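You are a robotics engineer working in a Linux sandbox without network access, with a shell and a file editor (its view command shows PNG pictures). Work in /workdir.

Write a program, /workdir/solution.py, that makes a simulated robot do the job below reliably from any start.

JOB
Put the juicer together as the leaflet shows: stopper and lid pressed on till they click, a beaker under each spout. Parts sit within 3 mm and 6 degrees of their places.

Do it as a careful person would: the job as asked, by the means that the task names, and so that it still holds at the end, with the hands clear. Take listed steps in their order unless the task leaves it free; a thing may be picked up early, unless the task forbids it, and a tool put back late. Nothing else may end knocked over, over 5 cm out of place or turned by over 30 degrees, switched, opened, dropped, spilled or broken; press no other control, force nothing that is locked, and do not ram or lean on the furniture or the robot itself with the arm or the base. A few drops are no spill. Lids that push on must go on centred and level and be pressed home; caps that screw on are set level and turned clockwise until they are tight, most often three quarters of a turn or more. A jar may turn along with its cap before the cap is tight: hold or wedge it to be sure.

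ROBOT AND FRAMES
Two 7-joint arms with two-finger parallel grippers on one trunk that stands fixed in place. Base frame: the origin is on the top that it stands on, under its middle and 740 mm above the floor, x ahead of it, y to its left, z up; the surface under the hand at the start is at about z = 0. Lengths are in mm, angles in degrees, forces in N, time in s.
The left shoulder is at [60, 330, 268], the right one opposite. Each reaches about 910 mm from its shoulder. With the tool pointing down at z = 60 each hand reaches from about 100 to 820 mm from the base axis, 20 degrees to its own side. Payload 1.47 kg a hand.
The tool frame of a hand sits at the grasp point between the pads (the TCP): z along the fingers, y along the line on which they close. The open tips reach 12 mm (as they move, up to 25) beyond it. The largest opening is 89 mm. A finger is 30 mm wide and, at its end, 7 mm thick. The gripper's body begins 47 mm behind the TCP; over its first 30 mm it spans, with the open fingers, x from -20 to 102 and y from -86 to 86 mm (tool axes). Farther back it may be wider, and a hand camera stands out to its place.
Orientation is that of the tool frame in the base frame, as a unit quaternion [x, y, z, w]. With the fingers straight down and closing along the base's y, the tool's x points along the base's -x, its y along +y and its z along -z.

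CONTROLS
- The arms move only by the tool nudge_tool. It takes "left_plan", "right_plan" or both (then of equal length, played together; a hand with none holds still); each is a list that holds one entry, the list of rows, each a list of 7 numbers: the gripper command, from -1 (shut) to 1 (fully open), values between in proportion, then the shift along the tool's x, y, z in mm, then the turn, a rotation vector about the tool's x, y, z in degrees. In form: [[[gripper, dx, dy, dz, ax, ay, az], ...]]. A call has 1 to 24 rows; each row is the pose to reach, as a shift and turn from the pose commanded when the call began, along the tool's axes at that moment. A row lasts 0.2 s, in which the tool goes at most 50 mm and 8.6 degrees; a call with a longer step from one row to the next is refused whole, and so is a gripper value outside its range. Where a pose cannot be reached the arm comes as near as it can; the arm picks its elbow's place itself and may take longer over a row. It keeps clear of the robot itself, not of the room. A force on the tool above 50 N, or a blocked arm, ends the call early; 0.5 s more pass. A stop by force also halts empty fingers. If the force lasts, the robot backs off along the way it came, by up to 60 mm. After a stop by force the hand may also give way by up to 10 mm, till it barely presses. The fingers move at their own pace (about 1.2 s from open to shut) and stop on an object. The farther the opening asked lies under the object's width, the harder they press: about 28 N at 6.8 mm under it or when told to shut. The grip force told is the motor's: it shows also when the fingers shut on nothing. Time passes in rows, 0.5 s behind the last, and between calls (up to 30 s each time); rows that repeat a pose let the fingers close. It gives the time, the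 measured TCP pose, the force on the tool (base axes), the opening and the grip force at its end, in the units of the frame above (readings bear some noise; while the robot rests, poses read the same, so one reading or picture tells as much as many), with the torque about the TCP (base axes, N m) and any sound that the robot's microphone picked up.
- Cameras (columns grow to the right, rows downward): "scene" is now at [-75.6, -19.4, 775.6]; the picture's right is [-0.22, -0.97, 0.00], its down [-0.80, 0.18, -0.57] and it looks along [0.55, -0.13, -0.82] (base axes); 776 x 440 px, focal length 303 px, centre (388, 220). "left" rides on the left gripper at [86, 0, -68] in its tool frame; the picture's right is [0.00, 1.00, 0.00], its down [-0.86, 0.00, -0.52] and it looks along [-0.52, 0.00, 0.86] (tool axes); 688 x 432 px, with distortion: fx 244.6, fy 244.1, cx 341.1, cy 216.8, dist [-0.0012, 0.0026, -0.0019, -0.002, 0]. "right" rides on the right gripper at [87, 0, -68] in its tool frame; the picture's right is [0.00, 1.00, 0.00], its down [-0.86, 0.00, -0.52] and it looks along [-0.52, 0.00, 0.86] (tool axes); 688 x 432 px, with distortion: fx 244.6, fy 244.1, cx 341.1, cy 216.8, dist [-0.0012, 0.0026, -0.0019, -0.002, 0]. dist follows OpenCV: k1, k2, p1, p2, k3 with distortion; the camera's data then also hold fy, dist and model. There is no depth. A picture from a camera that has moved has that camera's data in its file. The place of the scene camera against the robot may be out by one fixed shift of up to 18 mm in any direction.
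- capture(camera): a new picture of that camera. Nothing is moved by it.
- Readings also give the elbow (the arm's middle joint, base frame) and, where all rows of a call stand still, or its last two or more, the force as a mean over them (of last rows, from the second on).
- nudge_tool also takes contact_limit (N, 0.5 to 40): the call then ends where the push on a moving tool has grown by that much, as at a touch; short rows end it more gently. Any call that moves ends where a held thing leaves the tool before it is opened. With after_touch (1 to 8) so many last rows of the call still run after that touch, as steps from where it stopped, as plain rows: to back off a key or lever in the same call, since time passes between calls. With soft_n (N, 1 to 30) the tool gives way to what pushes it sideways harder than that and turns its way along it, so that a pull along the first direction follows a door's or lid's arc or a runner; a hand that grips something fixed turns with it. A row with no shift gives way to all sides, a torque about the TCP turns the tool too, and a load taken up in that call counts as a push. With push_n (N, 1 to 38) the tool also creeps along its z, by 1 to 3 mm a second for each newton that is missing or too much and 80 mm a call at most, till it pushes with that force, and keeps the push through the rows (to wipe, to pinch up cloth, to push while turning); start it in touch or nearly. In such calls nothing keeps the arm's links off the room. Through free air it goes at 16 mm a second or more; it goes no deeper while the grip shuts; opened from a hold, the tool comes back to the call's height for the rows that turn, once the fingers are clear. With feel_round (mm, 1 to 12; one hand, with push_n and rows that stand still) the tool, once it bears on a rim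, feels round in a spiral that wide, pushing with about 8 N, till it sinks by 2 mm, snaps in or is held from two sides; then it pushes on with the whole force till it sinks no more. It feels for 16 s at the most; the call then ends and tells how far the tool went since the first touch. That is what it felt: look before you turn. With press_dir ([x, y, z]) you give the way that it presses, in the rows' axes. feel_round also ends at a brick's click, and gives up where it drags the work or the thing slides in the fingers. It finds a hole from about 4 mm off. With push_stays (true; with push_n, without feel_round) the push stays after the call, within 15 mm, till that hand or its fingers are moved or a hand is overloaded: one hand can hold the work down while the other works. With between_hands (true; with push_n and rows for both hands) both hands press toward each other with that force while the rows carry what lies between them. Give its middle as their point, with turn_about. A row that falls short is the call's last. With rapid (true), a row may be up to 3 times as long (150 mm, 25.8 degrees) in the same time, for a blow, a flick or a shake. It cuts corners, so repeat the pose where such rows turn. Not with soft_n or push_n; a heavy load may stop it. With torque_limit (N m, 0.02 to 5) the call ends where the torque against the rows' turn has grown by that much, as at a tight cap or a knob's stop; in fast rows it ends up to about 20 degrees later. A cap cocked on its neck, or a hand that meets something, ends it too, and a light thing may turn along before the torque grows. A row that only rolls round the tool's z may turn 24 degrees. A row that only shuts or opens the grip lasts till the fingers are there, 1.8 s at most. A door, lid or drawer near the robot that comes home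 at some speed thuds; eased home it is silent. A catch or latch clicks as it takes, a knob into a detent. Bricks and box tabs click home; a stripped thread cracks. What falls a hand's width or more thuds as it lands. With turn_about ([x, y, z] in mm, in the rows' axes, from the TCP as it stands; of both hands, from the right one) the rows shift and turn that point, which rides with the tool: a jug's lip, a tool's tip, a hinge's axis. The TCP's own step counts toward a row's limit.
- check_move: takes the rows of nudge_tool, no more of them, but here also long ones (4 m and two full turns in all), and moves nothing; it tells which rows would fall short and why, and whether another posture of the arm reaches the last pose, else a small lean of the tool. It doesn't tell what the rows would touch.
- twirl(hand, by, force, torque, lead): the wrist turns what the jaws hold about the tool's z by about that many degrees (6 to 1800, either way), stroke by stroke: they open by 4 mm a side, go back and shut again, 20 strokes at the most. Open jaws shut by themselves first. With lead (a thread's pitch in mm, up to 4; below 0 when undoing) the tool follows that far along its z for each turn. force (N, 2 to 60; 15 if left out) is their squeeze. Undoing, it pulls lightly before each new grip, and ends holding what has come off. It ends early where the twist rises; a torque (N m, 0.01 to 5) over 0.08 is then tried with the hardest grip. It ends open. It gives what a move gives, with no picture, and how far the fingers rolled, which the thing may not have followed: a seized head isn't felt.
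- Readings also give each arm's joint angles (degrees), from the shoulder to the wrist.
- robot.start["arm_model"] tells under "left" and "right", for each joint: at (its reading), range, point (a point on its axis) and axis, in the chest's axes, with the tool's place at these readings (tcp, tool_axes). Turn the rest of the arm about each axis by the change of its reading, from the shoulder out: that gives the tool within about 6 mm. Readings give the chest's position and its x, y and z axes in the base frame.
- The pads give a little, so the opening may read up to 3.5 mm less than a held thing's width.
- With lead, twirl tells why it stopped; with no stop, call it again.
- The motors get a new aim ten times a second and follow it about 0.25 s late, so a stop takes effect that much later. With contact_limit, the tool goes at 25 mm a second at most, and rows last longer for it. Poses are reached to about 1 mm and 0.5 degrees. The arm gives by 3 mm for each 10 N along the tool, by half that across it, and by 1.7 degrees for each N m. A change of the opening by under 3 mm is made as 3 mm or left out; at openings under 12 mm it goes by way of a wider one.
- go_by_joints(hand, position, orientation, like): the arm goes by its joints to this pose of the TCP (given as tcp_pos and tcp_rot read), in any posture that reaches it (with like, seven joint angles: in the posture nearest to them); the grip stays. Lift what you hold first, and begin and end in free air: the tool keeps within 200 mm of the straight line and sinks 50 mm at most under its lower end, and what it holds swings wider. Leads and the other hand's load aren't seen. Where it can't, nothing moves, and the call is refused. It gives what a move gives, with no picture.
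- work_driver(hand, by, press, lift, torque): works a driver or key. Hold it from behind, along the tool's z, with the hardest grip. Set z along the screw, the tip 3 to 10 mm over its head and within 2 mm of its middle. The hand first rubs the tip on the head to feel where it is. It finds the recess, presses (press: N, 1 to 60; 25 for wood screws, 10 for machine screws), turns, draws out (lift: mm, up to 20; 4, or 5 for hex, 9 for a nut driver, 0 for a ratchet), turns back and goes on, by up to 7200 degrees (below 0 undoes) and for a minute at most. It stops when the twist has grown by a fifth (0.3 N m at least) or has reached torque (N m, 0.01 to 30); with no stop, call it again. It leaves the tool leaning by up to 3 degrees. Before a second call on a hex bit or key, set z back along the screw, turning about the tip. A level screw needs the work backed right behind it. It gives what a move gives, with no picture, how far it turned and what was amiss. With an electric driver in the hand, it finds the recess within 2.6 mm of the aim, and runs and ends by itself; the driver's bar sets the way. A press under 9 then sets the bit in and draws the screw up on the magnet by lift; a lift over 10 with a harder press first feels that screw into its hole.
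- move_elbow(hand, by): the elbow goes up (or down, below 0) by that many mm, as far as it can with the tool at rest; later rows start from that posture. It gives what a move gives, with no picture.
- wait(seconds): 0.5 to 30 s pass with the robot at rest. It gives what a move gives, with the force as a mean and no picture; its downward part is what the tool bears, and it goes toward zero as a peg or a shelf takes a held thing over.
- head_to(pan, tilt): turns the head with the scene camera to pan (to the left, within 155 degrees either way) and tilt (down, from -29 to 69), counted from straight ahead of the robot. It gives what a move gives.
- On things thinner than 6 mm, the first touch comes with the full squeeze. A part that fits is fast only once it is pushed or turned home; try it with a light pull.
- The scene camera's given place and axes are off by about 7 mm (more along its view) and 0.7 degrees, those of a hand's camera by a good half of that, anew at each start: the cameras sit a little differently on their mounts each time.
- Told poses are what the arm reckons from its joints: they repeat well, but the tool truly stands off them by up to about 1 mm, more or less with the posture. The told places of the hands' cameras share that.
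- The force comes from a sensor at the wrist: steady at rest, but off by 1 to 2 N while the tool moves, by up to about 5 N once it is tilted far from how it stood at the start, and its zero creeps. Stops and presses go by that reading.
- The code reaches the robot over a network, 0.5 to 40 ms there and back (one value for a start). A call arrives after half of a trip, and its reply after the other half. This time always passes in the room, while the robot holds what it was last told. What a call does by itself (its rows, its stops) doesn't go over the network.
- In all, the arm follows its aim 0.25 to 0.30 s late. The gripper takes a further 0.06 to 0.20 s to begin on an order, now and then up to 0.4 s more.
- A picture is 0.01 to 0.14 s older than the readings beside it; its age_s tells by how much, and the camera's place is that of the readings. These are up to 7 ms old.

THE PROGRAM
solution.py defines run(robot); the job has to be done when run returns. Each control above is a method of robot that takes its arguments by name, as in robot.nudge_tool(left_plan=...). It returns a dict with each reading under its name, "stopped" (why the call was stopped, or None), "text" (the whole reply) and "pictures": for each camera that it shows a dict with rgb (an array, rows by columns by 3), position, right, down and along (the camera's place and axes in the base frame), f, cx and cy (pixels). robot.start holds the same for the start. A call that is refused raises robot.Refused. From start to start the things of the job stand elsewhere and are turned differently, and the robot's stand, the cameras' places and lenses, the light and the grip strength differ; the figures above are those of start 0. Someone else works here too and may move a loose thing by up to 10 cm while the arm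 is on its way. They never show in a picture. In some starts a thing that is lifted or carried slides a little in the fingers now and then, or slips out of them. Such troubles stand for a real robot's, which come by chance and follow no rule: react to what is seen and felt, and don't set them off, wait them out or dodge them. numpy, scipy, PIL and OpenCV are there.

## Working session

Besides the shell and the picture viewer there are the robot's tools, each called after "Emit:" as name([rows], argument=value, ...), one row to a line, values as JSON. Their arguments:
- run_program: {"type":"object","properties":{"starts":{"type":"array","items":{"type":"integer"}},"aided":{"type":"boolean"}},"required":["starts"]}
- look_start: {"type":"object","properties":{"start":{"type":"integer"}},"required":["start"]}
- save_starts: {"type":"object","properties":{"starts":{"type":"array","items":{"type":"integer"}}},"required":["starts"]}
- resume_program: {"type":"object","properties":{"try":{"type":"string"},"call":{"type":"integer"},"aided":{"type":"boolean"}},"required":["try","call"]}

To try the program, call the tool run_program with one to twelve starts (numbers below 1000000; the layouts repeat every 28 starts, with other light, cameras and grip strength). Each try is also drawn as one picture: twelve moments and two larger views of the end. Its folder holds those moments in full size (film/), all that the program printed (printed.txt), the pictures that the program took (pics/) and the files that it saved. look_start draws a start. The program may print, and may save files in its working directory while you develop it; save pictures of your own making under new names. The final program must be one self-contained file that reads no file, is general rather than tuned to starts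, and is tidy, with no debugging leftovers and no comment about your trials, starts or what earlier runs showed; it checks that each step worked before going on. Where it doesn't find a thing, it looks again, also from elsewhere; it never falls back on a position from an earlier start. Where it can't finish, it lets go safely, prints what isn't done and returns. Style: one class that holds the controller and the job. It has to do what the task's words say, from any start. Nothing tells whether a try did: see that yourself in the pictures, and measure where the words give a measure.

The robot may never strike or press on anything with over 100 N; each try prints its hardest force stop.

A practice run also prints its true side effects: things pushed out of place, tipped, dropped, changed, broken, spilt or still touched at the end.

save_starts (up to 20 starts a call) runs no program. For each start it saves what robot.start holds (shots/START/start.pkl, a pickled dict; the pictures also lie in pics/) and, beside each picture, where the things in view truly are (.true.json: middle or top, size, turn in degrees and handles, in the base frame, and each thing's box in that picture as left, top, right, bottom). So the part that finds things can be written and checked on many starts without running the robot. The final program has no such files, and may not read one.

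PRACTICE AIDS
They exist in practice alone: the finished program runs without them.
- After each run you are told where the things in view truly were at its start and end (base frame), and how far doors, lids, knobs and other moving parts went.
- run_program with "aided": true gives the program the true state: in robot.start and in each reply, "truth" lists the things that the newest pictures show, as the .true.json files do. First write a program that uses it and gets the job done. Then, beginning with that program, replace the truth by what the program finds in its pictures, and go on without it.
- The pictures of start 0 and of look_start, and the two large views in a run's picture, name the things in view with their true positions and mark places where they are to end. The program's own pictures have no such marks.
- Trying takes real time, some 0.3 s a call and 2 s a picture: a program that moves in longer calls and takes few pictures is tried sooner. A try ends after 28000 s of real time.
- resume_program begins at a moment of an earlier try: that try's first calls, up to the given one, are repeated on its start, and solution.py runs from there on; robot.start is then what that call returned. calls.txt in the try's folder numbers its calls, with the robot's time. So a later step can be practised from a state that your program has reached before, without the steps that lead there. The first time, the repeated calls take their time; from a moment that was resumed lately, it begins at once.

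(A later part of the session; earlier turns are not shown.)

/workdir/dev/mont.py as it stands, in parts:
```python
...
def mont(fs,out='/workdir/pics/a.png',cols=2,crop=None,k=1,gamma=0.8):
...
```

View /workdir/pics/a.png

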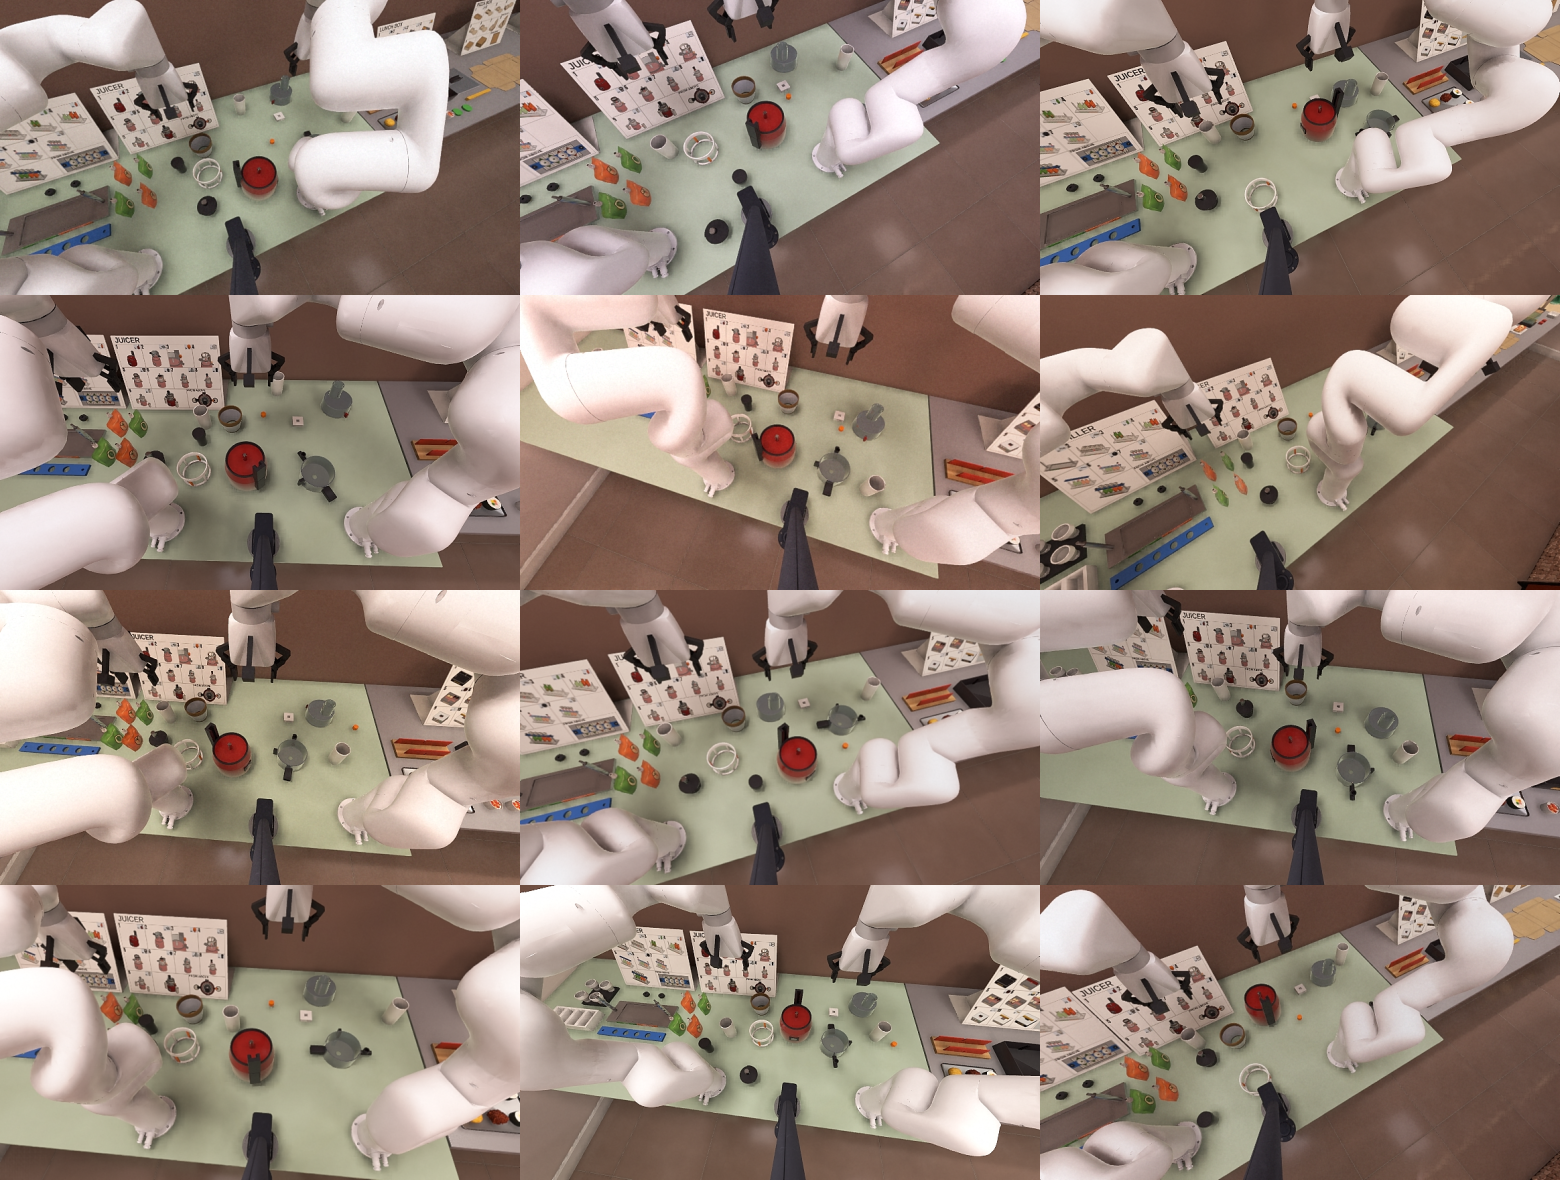

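View /workdir/pics/b.png

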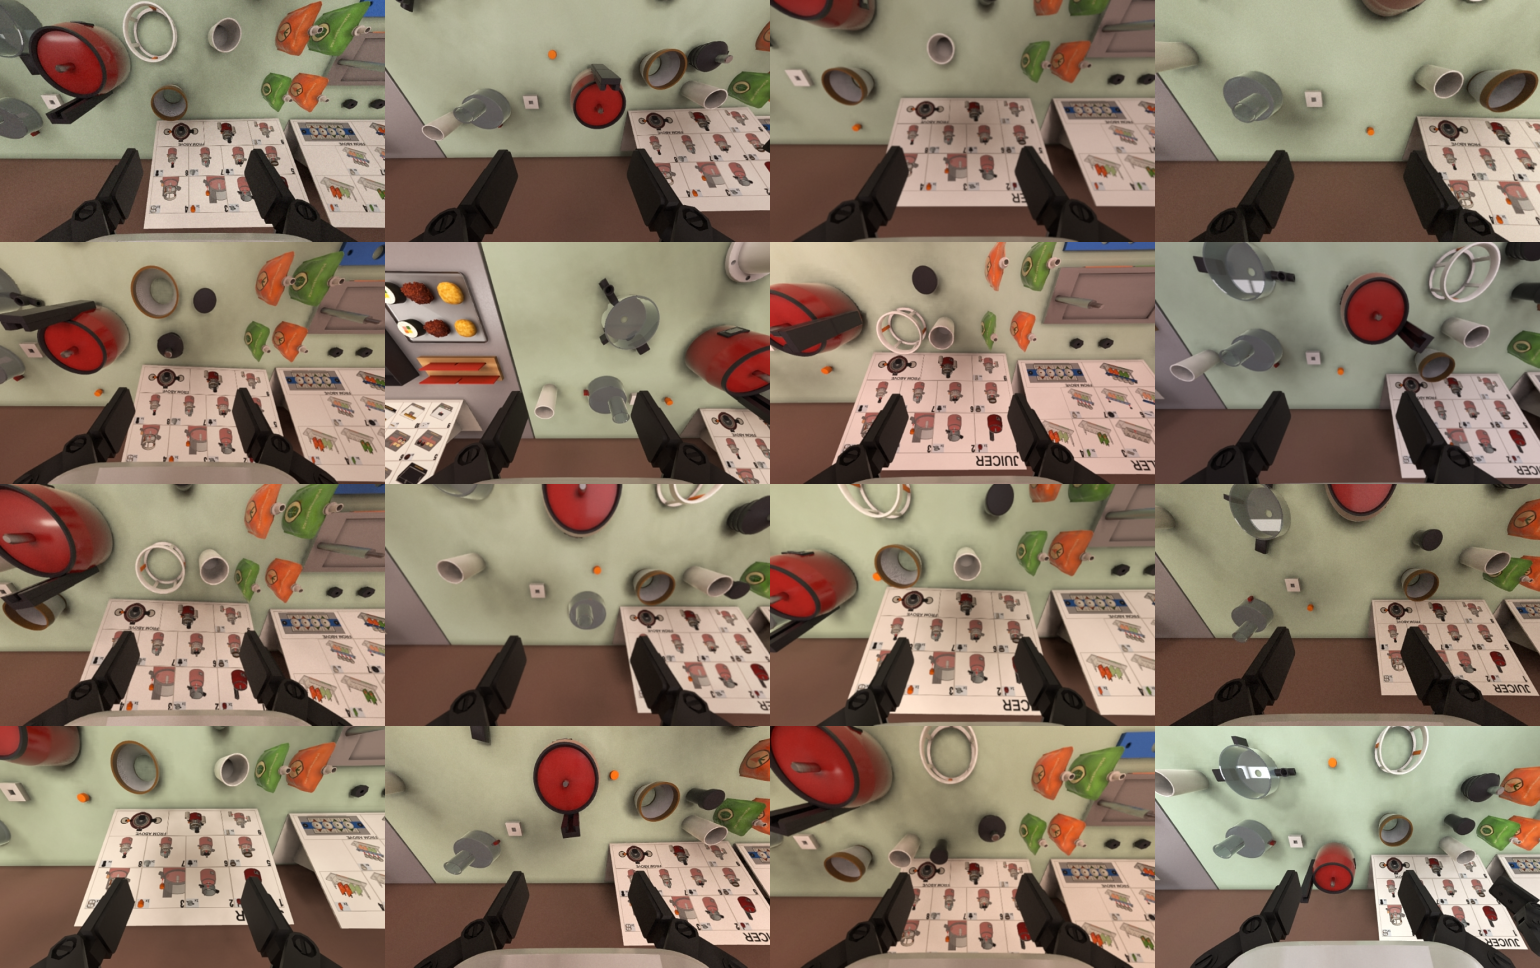

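```bash
cd /workdir; cat > dev/vis0.py <<'E'
import numpy as np, cv2, json, glob
from scipy.spatial.transform import Rotation as Rot
from scipy.optimize import least_squares
from scipy import ndimage as ndi
def rz(a): return Rot.from_euler('z',a,degrees=True).as_matrix()
class Pic:
    def __init__(s,f):
        s.f=f; s.d=json.load(open(f[:-4]+'.json')); s.bgr=cv2.imread(f)
        s.img=cv2.GaussianBlur(s.bgr.astype(np.float32),(0,0),0.7)
        s.R0=np.array([s.d['right'],s.d['down'],s.d['along']]).T; s.p0=np.array(s.d['position'])
        s.set(np.zeros(6))
    def set(s,c):
        s.p=s.p0+s.R0@c[:3]; s.R=s.R0@Rot.from_rotvec(c[3:6],degrees=True).as_matrix()
    def proj(s,P):
        q=(np.asarray(P,float)-s.p)@s.R; x=q[...,0]/q[...,2]; y=q[...,1]/q[...,2]
        k1,k2,p1,p2,_=s.d.get('dist',[0]*5); r=x*x+y*y; g=1+k1*r+k2*r*r
        return np.stack([s.d['cx']+s.d['f']*(x*g+2*p1*x*y+p2*(r+2*x*x)), s.d['cy']+s.d.get('fy',s.d['f'])*(y*g+p1*(r+2*y*y)+2*p2*x*y)],-1)
    def ray(s,uv):
        K=np.array([[s.d['f'],0,s.d['cx']],[0,s.d.get('fy',s.d['f']),s.d['cy']],[0,0,1]])
        n=cv2.undistortPoints(np.array(uv,float).reshape(-1,1,2),K,np.array(s.d.get('dist',[0.]*5),float)).reshape(-1,2)
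        return np.c_[n,np.ones(len(n))]@s.R.T
    def ortho(s,c,yaw,z,half,k):
        g=np.arange(-half,half,1/k)+0.5/k; X,Y=np.meshgrid(g,-g)
        P=np.stack([X,Y,X*0+z],-1)@rz(yaw).T+[c[0],c[1],0]
        uv=s.proj(P).astype(np.float32)
        return cv2.remap(s.bgr,uv[...,0],uv[...,1],cv2.INTER_CUBIC)
def circ(r,z,c=(0,0),n=90,a0=0,a1=360):
    a=np.radians(np.linspace(a0,a1,n)); return np.c_[c[0]+r*np.cos(a),c[1]+r*np.sin(a),a*0+z]
def seg(a,b,n=10): return np.linspace(a,b,n)
def box(x0,x1,y0,y1,z0,z1):
    o=[]
    for z in (z0,z1): o+= [seg((x0,y0,z),(x1,y0,z)),seg((x1,y0,z),(x1,y1,z)),seg((x1,y1,z),(x0,y1,z)),seg((x0,y1,z),(x0,y0,z))]
    for x in (x0,x1):
        for y in (y0,y1): o.append(seg((x,y,z0),(x,y,z1)))
    return o
def place(cs,x,y,yaw,z=0): return [c@rz(yaw).T+[x,y,z] for c in cs]
def overlay(p,cs,k=3,pad=12,col=(0,255,255),gamma=0.75,size=None):
    uv=[p.proj(c) for c in cs]; a=np.vstack(uv)
    lo=np.maximum(a.min(0)-pad,0).astype(int); hi=np.minimum(a.max(0)+pad,p.bgr.shape[1::-1]).astype(int)
    if size: k=size/max(hi-lo)
    im=cv2.resize(p.bgr[lo[1]:hi[1],lo[0]:hi[0]],None,fx=k,fy=k,interpolation=cv2.INTER_CUBIC)
    im=((im/255.)**gamma*255).astype(np.uint8)
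    for u in uv:
        for q in u: cv2.circle(im,tuple((((q-lo+0.5)*k-0.5)*16).astype(int)),12,col,-1,cv2.LINE_AA,4)
    return im
def edges(p,c,L):
    uv=p.proj(c); t=np.gradient(uv,axis=0); t/=np.linalg.norm(t,axis=1)[:,None]+1e-9; n=np.c_[-t[:,1],t[:,0]]
    s=np.arange(-L-0.5,L+0.51,0.25)
    q=(uv[:,None]+n[:,None]*s[None,:,None]).astype(np.float32)
    v=cv2.remap(p.img,q[...,0],q[...,1],cv2.INTER_CUBIC)
    g=np.linalg.norm(v[:,4:]-v[:,:-4],axis=-1); s=s[2:-2]
    i=g.argmax(1); ok=(i>0)&(i<len(s)-1)&(g.max(1)>3); i=np.clip(i,1,len(s)-2); r=np.arange(len(i))
    a,b,d=g[r,i-1],g[r,i],g[r,i+1]
    off=s[i]+0.25*0.5*(a-d)/(a-2*b+d-1e-9)
    return uv+n*off[:,None],n,ok
def fit(items,x,free,Ls=(5,3,2,1.5,1.5),prior=None,verbose=True):
    """items: list of (pic, camkey, fn(x)->curves); x dict"""
    x=dict(x)
    def setc(p,k,x): p.set(np.array([x.get(f'{k}{i}',0) for i in range(6)],float))
    for L in Ls:
        obs=[]
        for p,k,fn in items:
            setc(p,k,x); obs.append([edges(p,c,L) for c in fn(x)])
        def res(v):
            y=dict(x); y.update(zip(free,v)); r=[]
            for (p,k,fn),o in zip(items,obs):
                setc(p,k,y)
                for c,(e,n,ok) in zip(fn(y),o): r.append(((p.proj(c)-e)*n).sum(1)[ok])
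            if prior: r.append([(y[k]-m)/s*0.5 for k,(m,s) in prior.items()])
            return np.concatenate(r)
        sol=least_squares(res,[x.get(k,0) for k in free],loss='cauchy',f_scale=max(0.3,L/6))
        x.update(zip(free,sol.x))
    for p,k,fn in items: setc(p,k,x)
    if verbose: print({k:round(float(x[k]),2) for k in free},'med',np.median(np.abs(sol.fun)).round(2),len(sol.fun))
    return x
E
cat > dev/m1.py <<'E'
import sys; sys.path.insert(0,'/workdir/dev')
from vis0 import *; from mont import mont
fs=sorted(glob.glob('/workdir/runs/005_start0/pics/*.png'))[3:]
P=[Pic(f) for f in fs]
x=dict(bx=524.6,by=-149.6,byaw=73,ri=61,ro=68,h=120,tw=16,ty=92,ti=66,tc=7,tb=82)
def base(x): return place([circ(x['ri'],x['h']),circ(x['ro'],x['h'])],x['bx'],x['by'],x['byaw'])
def tower(x): 
    w,o,i,c,b=x['tw'],x['ty'],x['ti'],x['tc'],x['tb']; z=198
    pts=[(-w,i),(-w,o),(w,o),(w,i),(c,i),(c,b),(-c,b),(-c,i),(-w,i)]
    return place([seg((*a,z),(*b,z),8)[1:-1] for a,b in zip(pts,pts[1:])],x['bx'],x['by'],x['byaw'])
if __name__=='__main__':
    mont([overlay(p,base(x)+tower(x),size=390) for p in P[:8]],cols=4,gamma=1)
E
python dev/m1.py
```

```text
(no output)
```

View /workdir/pics/a.png

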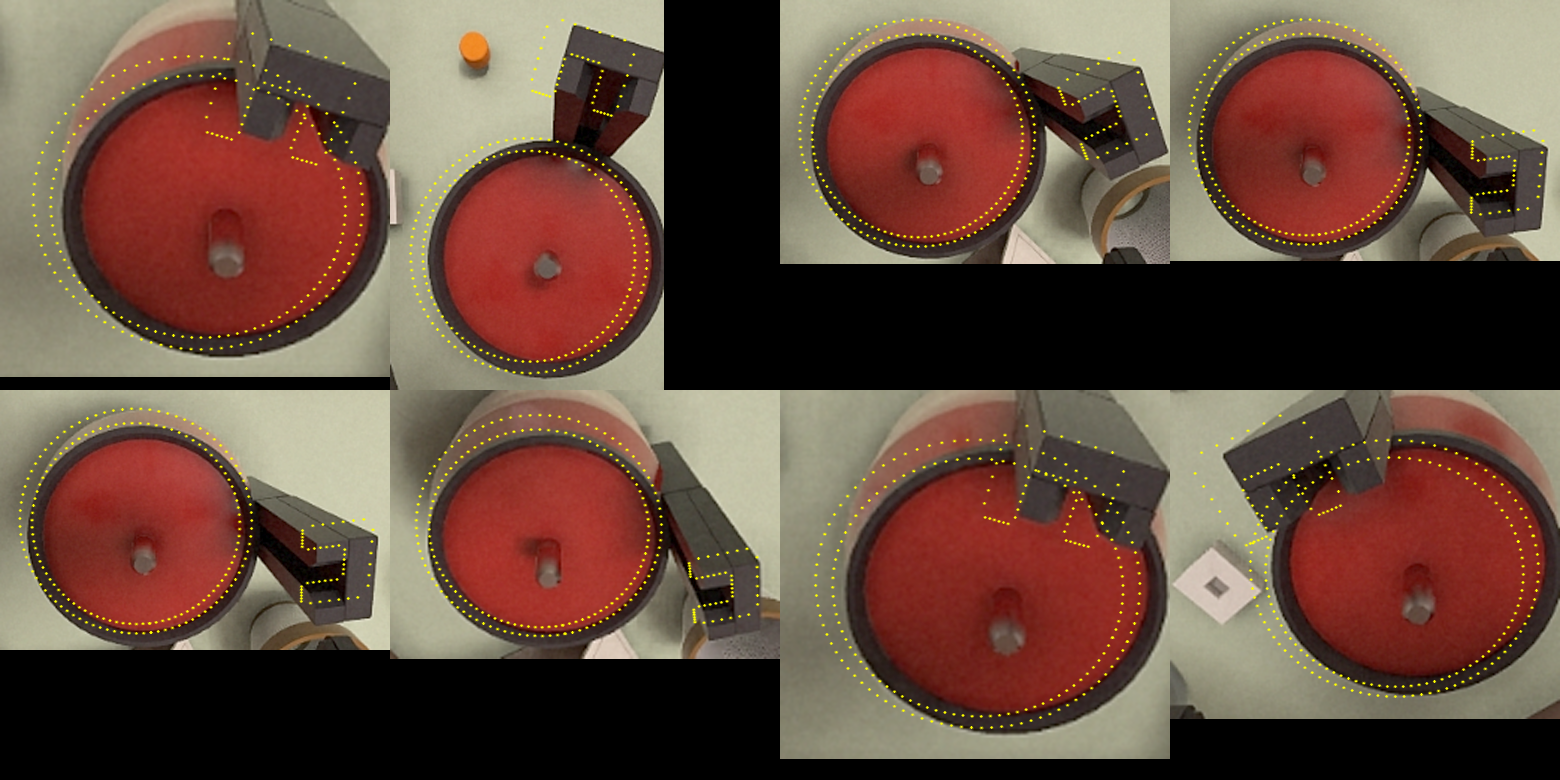

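```bash
cd /workdir; sed -i 's/bx=524.6,by=-149.6/bx=530.6,by=-143.6/' dev/m1.py; python - <<'E'
import sys; sys.path.insert(0,'/workdir/dev')
from m1 import *
cam=[f'R{i}' for i in range(6)]
pr={f'R{i}':(0,4 if i<3 else .4) for i in range(6)}; pr.update(bx=(530.6,.5),by=(-143.6,.5))
ring=lambda x: base(x)[:1]
x=fit([(p,'R',ring) for p in P[:8]],x,['bx','by','ri','h']+cam,Ls=(9,7,5,3,2,1.5),prior=pr)
x=fit([(p,'R',base) for p in P[:8]],x,['ro'],Ls=(4,3,2,1.5),prior=pr)
x=fit([(p,'R',tower) for p in P[:8]],x,['tw','ty','ti','tc','tb','byaw'],Ls=(5,4,3,2,1.5),prior=pr)
x=fit([(p,'R',lambda x:base(x)+tower(x)) for p in P[:8]],x,['bx','by','ri','h','ro','tw','ty','ti','tc','tb','byaw']+cam,Ls=(2,1.5),prior=pr)
mont([overlay(p,base(x)+tower(x),size=390) for p in P[:8]],cols=4,gamma=1)
json.dump(x,open('dev/x5.json','w'))
E
```

```text
{'bx': 528.32, 'by': -142.43, 'ri': 74.65, 'h': 114.1, 'R0': 18.48, 'R1': -8.47, 'R2': -23.02, 'R3': -0.85, 'R4': -4.08, 'R5': 0.05} med 0.34 538
{'ro': 70.4} med 0.43 856
{'tw': 16.37, 'ty': 91.11, 'ti': 65.61, 'tc': 5.69, 'tb': 82.06, 'byaw': 73.54} med 0.67 157
{'bx': 528.33, 'by': -142.13, 'ri': 74.39, 'h': 115.49, 'ro': 70.6, 'tw': 16.43, 'ty': 91.02, 'ti': 65.55, 'tc': 5.81, 'tb': 81.85, 'byaw': 74.36, 'R0': 17.17, 'R1': -9.61, 'R2': -23.03, 'R3': -1.15, 'R4': -3.83, 'R5': -0.22} med 0.45 965
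```

View /workdir/pics/a.png

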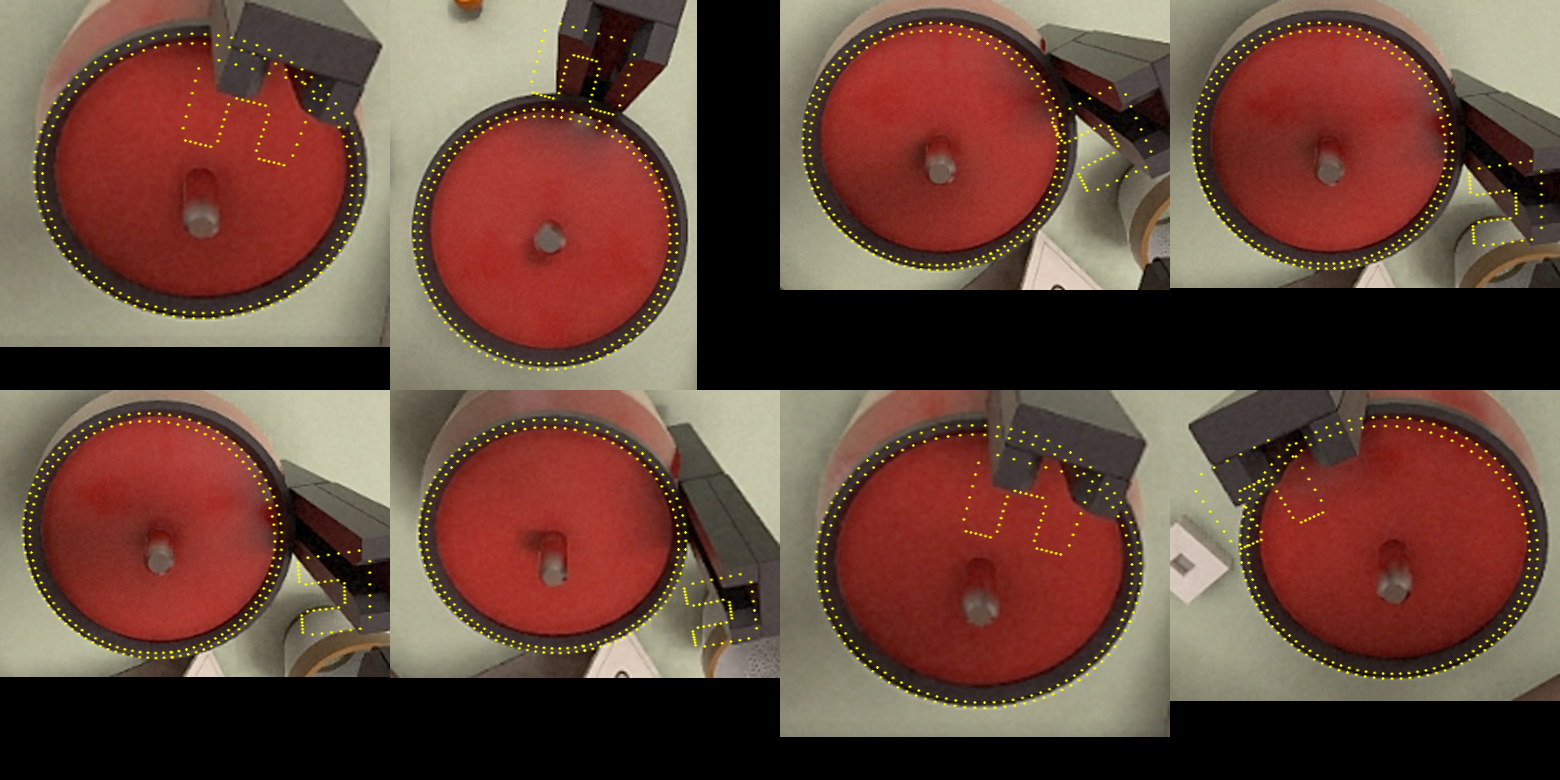

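```bash
cd /workdir; python - <<'E'
import sys; sys.path.insert(0,'/workdir/dev')
from m1 import *
cam=[f'R{i}' for i in range(6)]
# red disc outline
obs=[]
for p in P[:8]:
    b=p.img; red=(b[...,2]>1.8*b[...,1])&(b[...,2]>80)
    lab,n=ndi.label(red); c=p.proj([530.6,-143.6,120]).astype(int)
    ids=np.bincount(lab[c[1]-30:c[1]+30,c[0]-30:c[0]+30].ravel()); ids[0]=0
    m=ndi.binary_fill_holes(lab==ids.argmax())
    ct=max(cv2.findContours(m.astype(np.uint8),0,1)[0],key=len)[:,0].astype(float)
    obs.append(ct[::4])
def res(v):
    r=[]
    for p,ct in zip(P,obs):
        p.set(v[4:]); d=p.ray(ct); Q=p.p+d*((v[3]-p.p[2])/d[:,2])[:,None]
        r.append(np.hypot(Q[:,0]-v[0],Q[:,1]-v[1])-v[2])
    return np.concatenate(r+[v[4:7]/4,v[7:]/.3,(v[:2]-[530.6,-143.6])])
s=least_squares(res,[530.6,-143.6,61,120,0,0,0,0,0,0],loss='cauchy',f_scale=.7); print(s.x.round(2),np.median(abs(s.fun)))
x.update(zip(['bx','by','ri','h']+cam,s.x)); x['ro']=x['ri']+8
for p in P: p.set(s.x[4:])
mont([overlay(p,base(x)+tower(x),size=390) for p in P[:8]],cols=4,gamma=1)
json.dump(x,open('dev/x5.json','w'))
E
```

```text
[ 5.2615e+02 -1.4147e+02  5.1200e+01  1.2001e+02  2.1800e+00 -1.2800e+00
  2.8630e+01 -4.2000e-01 -1.3000e+00 -8.1000e-01] 0.5487949782384298
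```

View /workdir/pics/a.png

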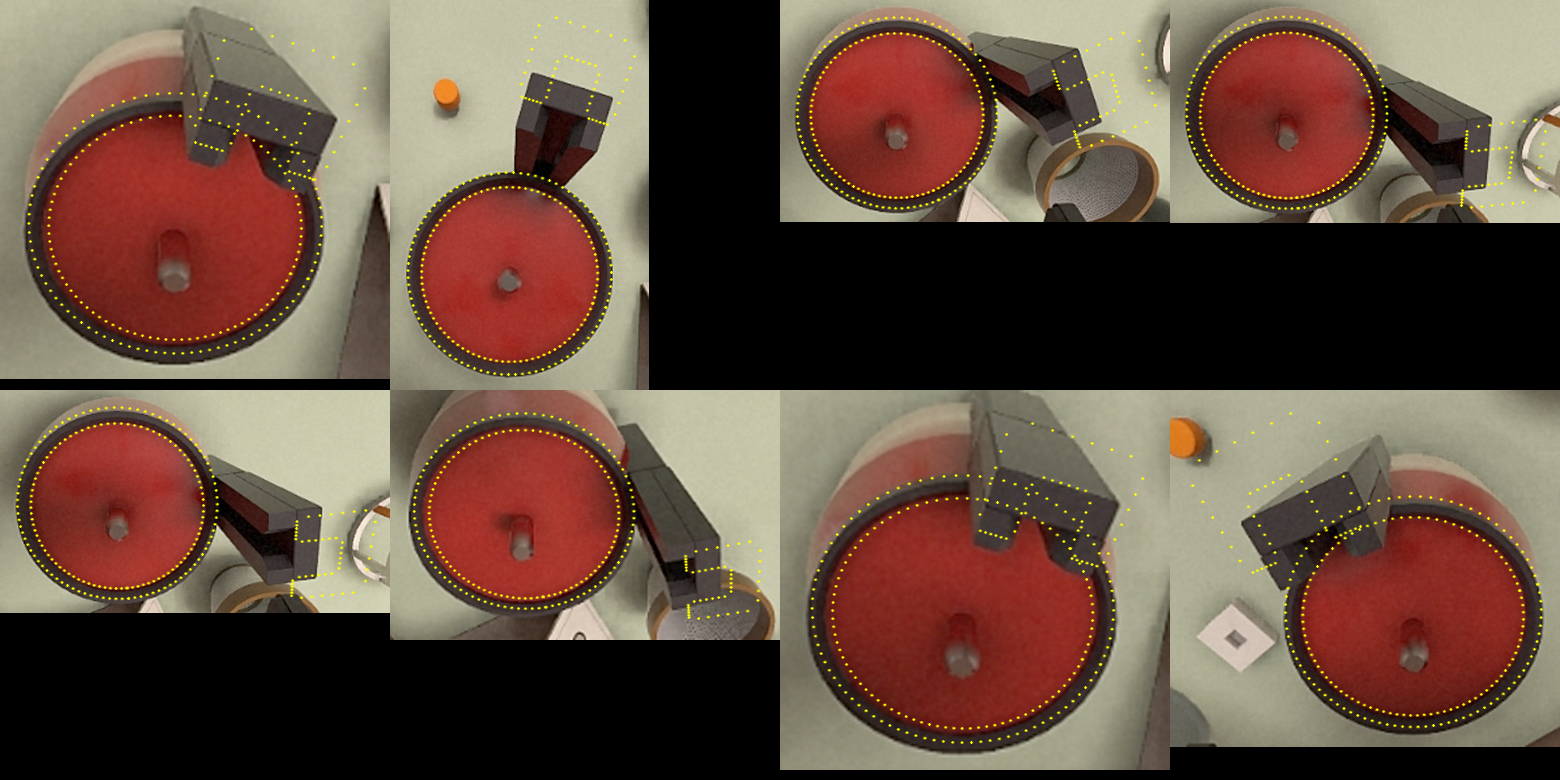

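```bash
cd /workdir; cat > dev/m2.py <<'E'
import sys; sys.path.insert(0,'/workdir/dev')
from m1 import *
cam=[f'R{i}' for i in range(6)]
pr={f'R{i}':(0,1.5 if i<3 else .15) for i in range(6)}
def hold(x): return place(box(-22.5,22.5,-22.5,22.5,0,16)[4:8],483,-290,0)
def stop(x): return place([circ(11,26,n=24)],370,-198,0)
def vis(p,fn):
    uv=p.proj(np.vstack(fn(x))); return (uv>5).all() and (uv<[683,427]).all()
if __name__=='__main__':
    it=[(p,'R',fn) for p in P[:22] for fn in (hold,stop) if vis(p,fn)]
    mont([overlay(p,fn(x),size=150) for p,_,fn in it],cols=10,gamma=1)
    x=fit(it,x,cam,Ls=(6,4,3,2,1.5),prior=pr)
    mont([overlay(p,fn(x),size=150) for p,_,fn in it],'/workdir/pics/b.png',cols=10,gamma=1)
    json.dump(x,open('dev/x5.json','w'))
    mont([cv2.imread('pics/a.png'),cv2.imread('pics/b.png')],cols=1,gamma=1)
E
python dev/m2.py
```

```text
{'R0': -2.29, 'R1': 0.03, 'R2': 5.28, 'R3': -0.19, 'R4': -0.42, 'R5': 0.25} med 0.36 1084
```

View /workdir/pics/a.png

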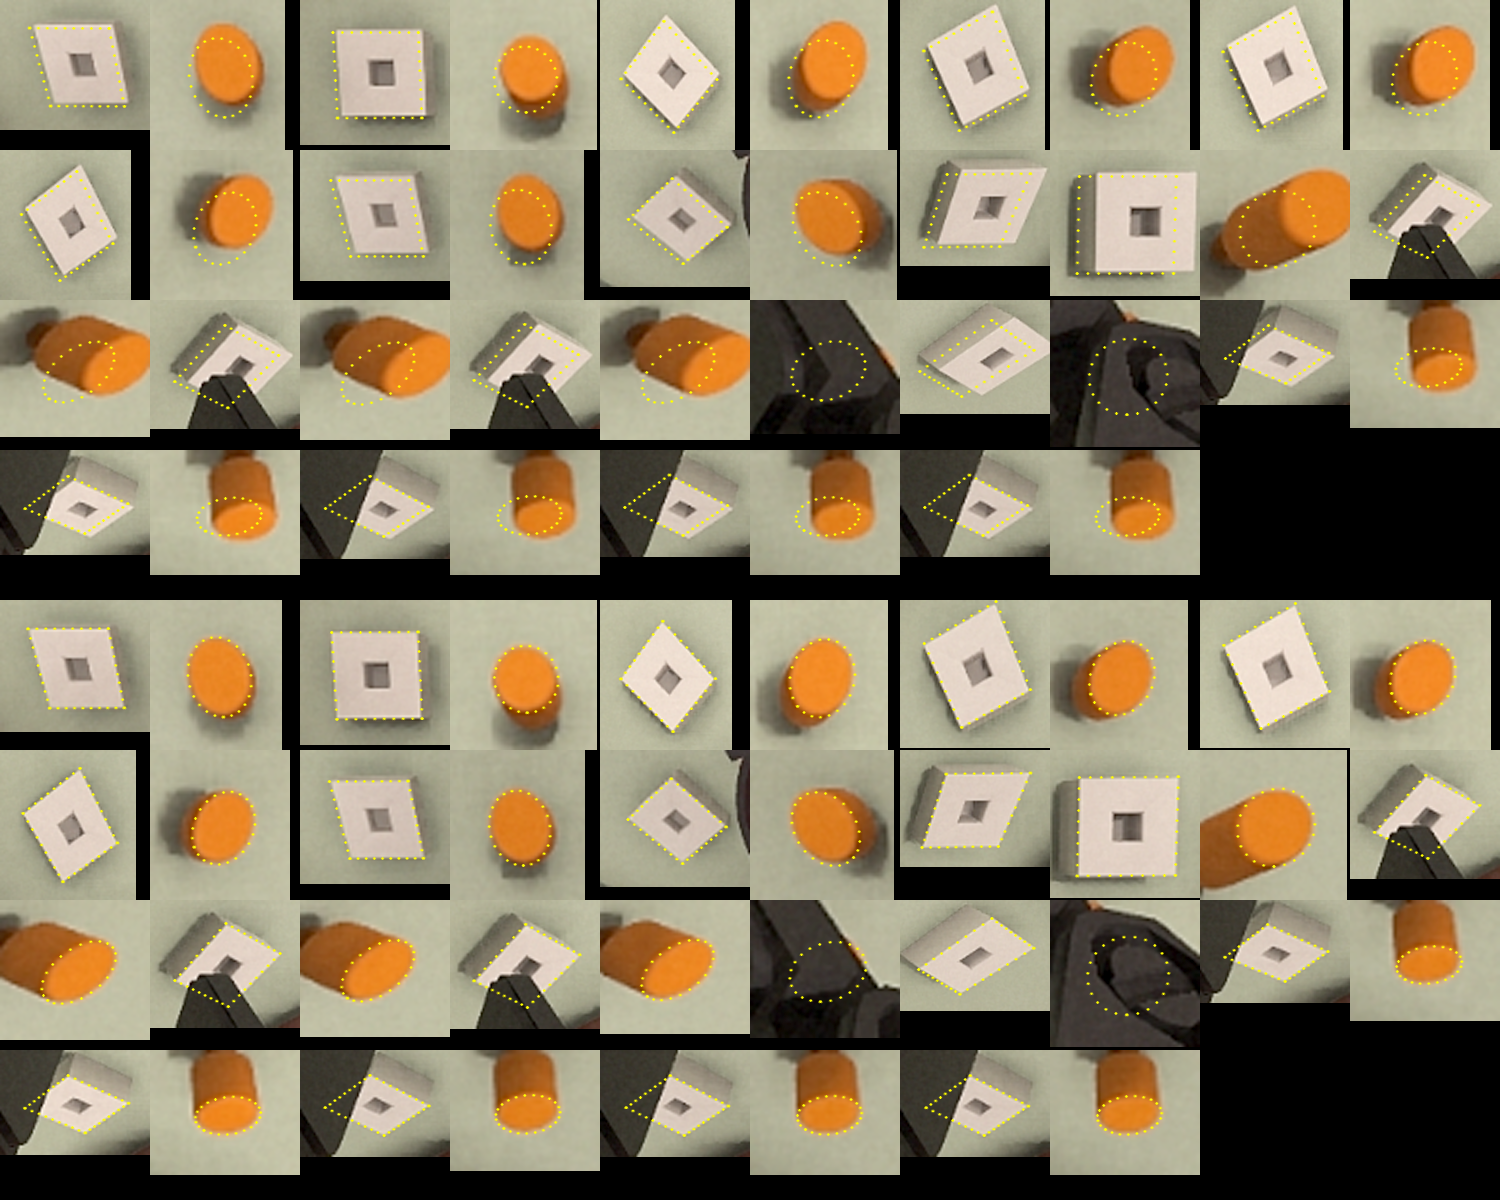

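```bash
cd /workdir; python - <<'E'
import sys; sys.path.insert(0,'/workdir/dev')
from m2 import *
x=json.load(open('dev/x5.json'))
for p in P[:22]: p.set(np.array([x[c] for c in cam]))
x.update(ri=60,ro=68,h=121,hi=116)
def base(x): return place([circ(x['ri'],x['hi']),circ(x['ro'],x['h'])],x['bx'],x['by'],x['byaw'])
x=fit([(p,'R',base) for p in P[:8]],x,['bx','by','ri','h','hi','ro'],Ls=(3,3,2,1.5))
x=fit([(p,'R',tower) for p in P[:8]],x,['tw','ty','ti','tc','tb','byaw'],Ls=(4,3,2,1.5))
def shaft(x): return place([circ(x['sr'],x['sh'],n=24)],x['bx'],x['by'],0)
x.update(sr=5,sh=146)
x=fit([(p,'R',shaft) for p in P[:8]],x,['sr','sh'],Ls=(3,2,1.5))
mont([overlay(p,base(x)+tower(x)+shaft(x),size=520) for p in [P[i] for i in (0,1,2,5,6,7)]],cols=3,gamma=1)
json.dump(x,open('dev/x5.json','w'))
E
```

```text
{'bx': 527.26, 'by': -142.21, 'ri': 58.5, 'h': 125.86, 'hi': 118.28, 'ro': 65.55} med 0.36 1356
{'tw': 17.0, 'ty': 94.14, 'ti': 66.04, 'tc': 6.88, 'tb': 82.25, 'byaw': 73.12} med 0.36 219
{'sr': 6.54, 'sh': 147.6} med 0.47 162
```

View /workdir/pics/a.png

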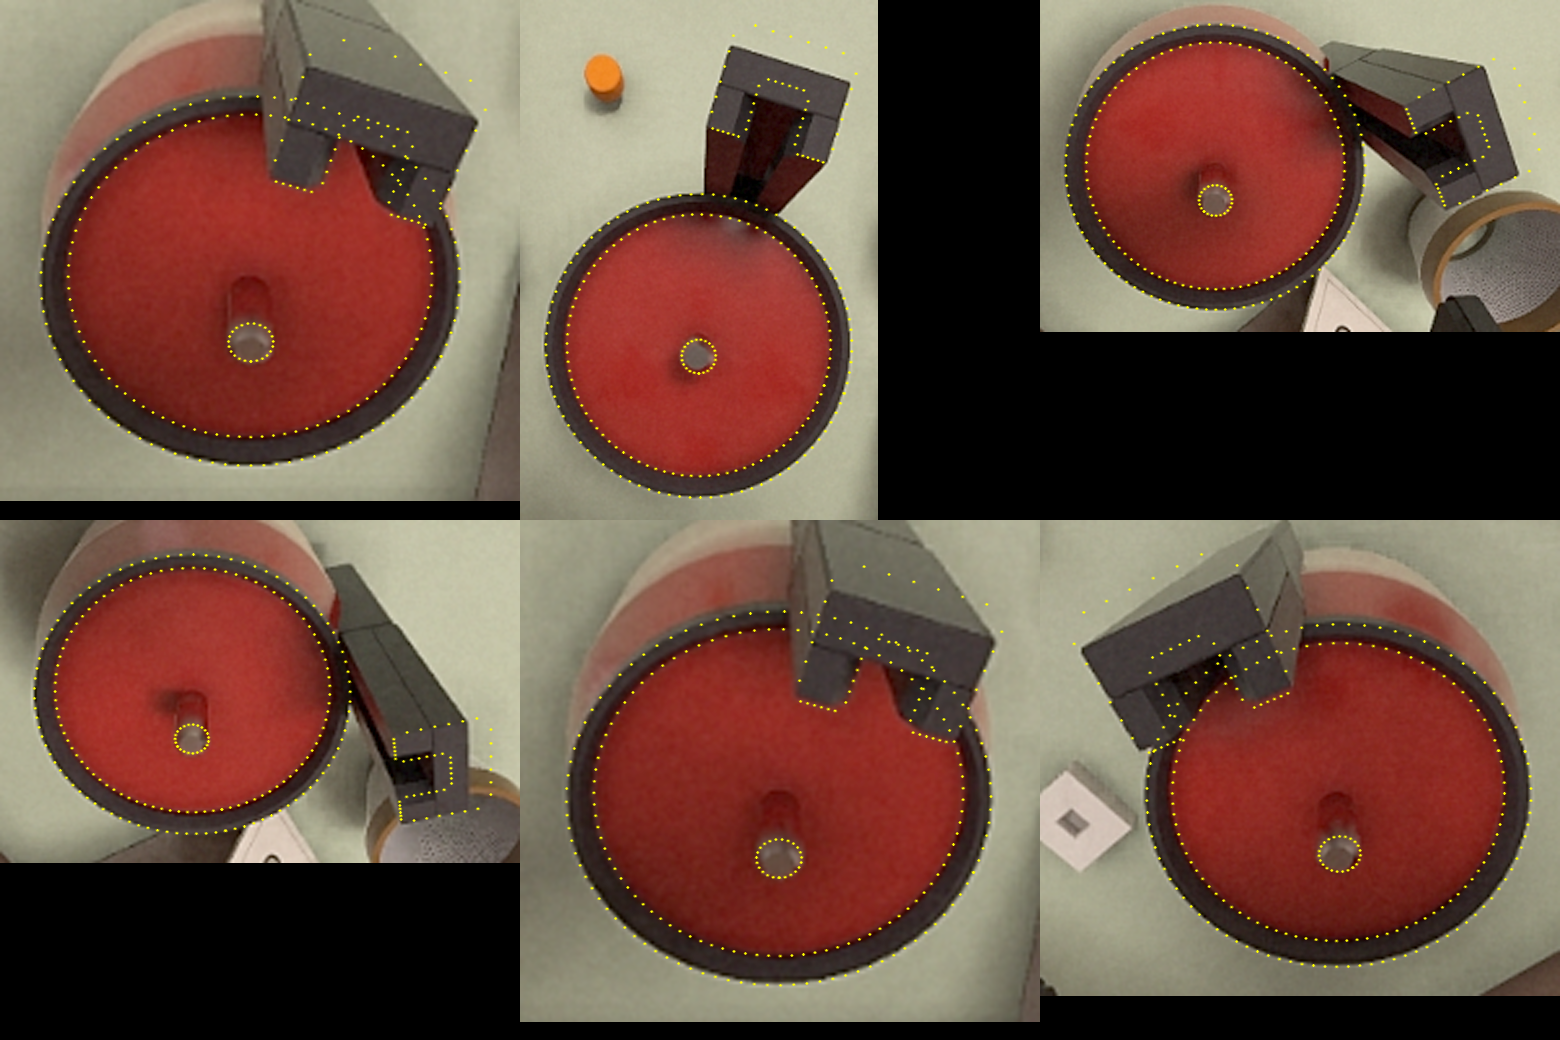

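```bash
cd /workdir; cat > dev/m3.py <<'E'
import sys; sys.path.insert(0,'/workdir/dev')
from m2 import *
x=json.load(open('/workdir/dev/x5.json'))
for p in P[:22]: p.set(np.array([x[c] for c in cam]))
def plane(p,c,yaw,o,u,v,ur,vr,k=5,gamma=0.6,grid=10):
    """sample the plane o+a*u+b*v (part frame)"""
    a=np.arange(ur[0],ur[1],1/k); b=np.arange(vr[1],vr[0],-1/k); A,B=np.meshgrid(a,b)
    Q=(np.array(o,float)+A[...,None]*np.array(u)+B[...,None]*np.array(v))@rz(yaw).T+[c[0],c[1],0]
    uv=p.proj(Q).astype(np.float32); im=cv2.remap(p.bgr,uv[...,0],uv[...,1],cv2.INTER_CUBIC)
    im=((im/255.)**gamma*255).astype(np.uint8)
    for t in range(int(np.ceil(ur[0]/grid))*grid,int(ur[1]),grid):
        for w in range(int(np.ceil(vr[0]/grid))*grid,int(vr[1]),grid):
            cv2.circle(im,(int(round((t-ur[0])*k)),int(round((vr[1]-w)*k))),1,(0,255,255),-1)
        cv2.putText(im,str(t),(int((t-ur[0])*k)-8,im.shape[0]-3),0,0.33,(255,0,0),1)
    for w in range(int(np.ceil(vr[0]/grid))*grid,int(vr[1]),grid): cv2.putText(im,str(w),(0,int((vr[1]-w)*k)+3),0,0.33,(255,0,0),1)
    return im
def top(p,c,yaw,z,ur,vr,**k): return plane(p,c,yaw,(0,0,z),(1,0,0),(0,1,0),ur,vr,**k)
E
python - <<'E'
import sys; sys.path.insert(0,'/workdir/dev')
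from m3 import *
x.update(ty=88,tb=78,tc=9.5)
x=fit([(p,'R',tower) for p in P[:8]],x,['tw','ty','ti','tc','tb','byaw'],Ls=(2,1.5))
# bowl
x.update(wx=226,wy=-372,wyaw=111,wo=61,wi=58,wh=62,hr=8,hz=4)
c=np.array([226,-372,0])-rz(111)@[0,7,0]; x['wx'],x['wy']=c[:2]
def bowl(x): return place([circ(x['wo'],x['wh']),circ(x['wi'],x['wh'])],x['wx'],x['wy'],0)
def hole(x): return place([circ(x['hr'],x['hz'],n=24)],x['wx'],x['wy'],0)
B=P[14:20]
x=fit([(p,'R',hole) for p in B],x,['wx','wy','hr','hz'],Ls=(6,4,3,2,1.5))
x=fit([(p,'R',bowl) for p in B],x,['wx','wy','wo','wi'],Ls=(3,2,1.5))
json.dump(x,open('dev/x5.json','w'))
b=(x['bx'],x['by']); w=(x['wx'],x['wy'])
mont([top(P[i],b,73,198,(-30,30),(50,100),k=8) for i in (1,2,4)],'pics/b.png',cols=3,gamma=1)
mont([top(P[16],w,111,62,(-120,120),(-70,90),k=3.2),top(P[16],w,111,30,(-120,120),(-70,90),k=3.2),overlay(P[17],bowl(x)+hole(x),size=740,pad=75),overlay(P[15],bowl(x)+hole(x),size=520,pad=95)],cols=2,gamma=1)
E
```

```text
{'tw': 17.03, 'ty': 87.75, 'ti': 66.06, 'tc': 9.81, 'tb': 77.36, 'byaw': 73.09} med 0.35 326
{'wx': 235.45, 'wy': -372.2, 'hr': 8.21, 'hz': 1.55} med 0.34 137
{'wx': 234.45, 'wy': -371.8, 'wo': 59.43, 'wi': 59.44} med 0.46 1021
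```

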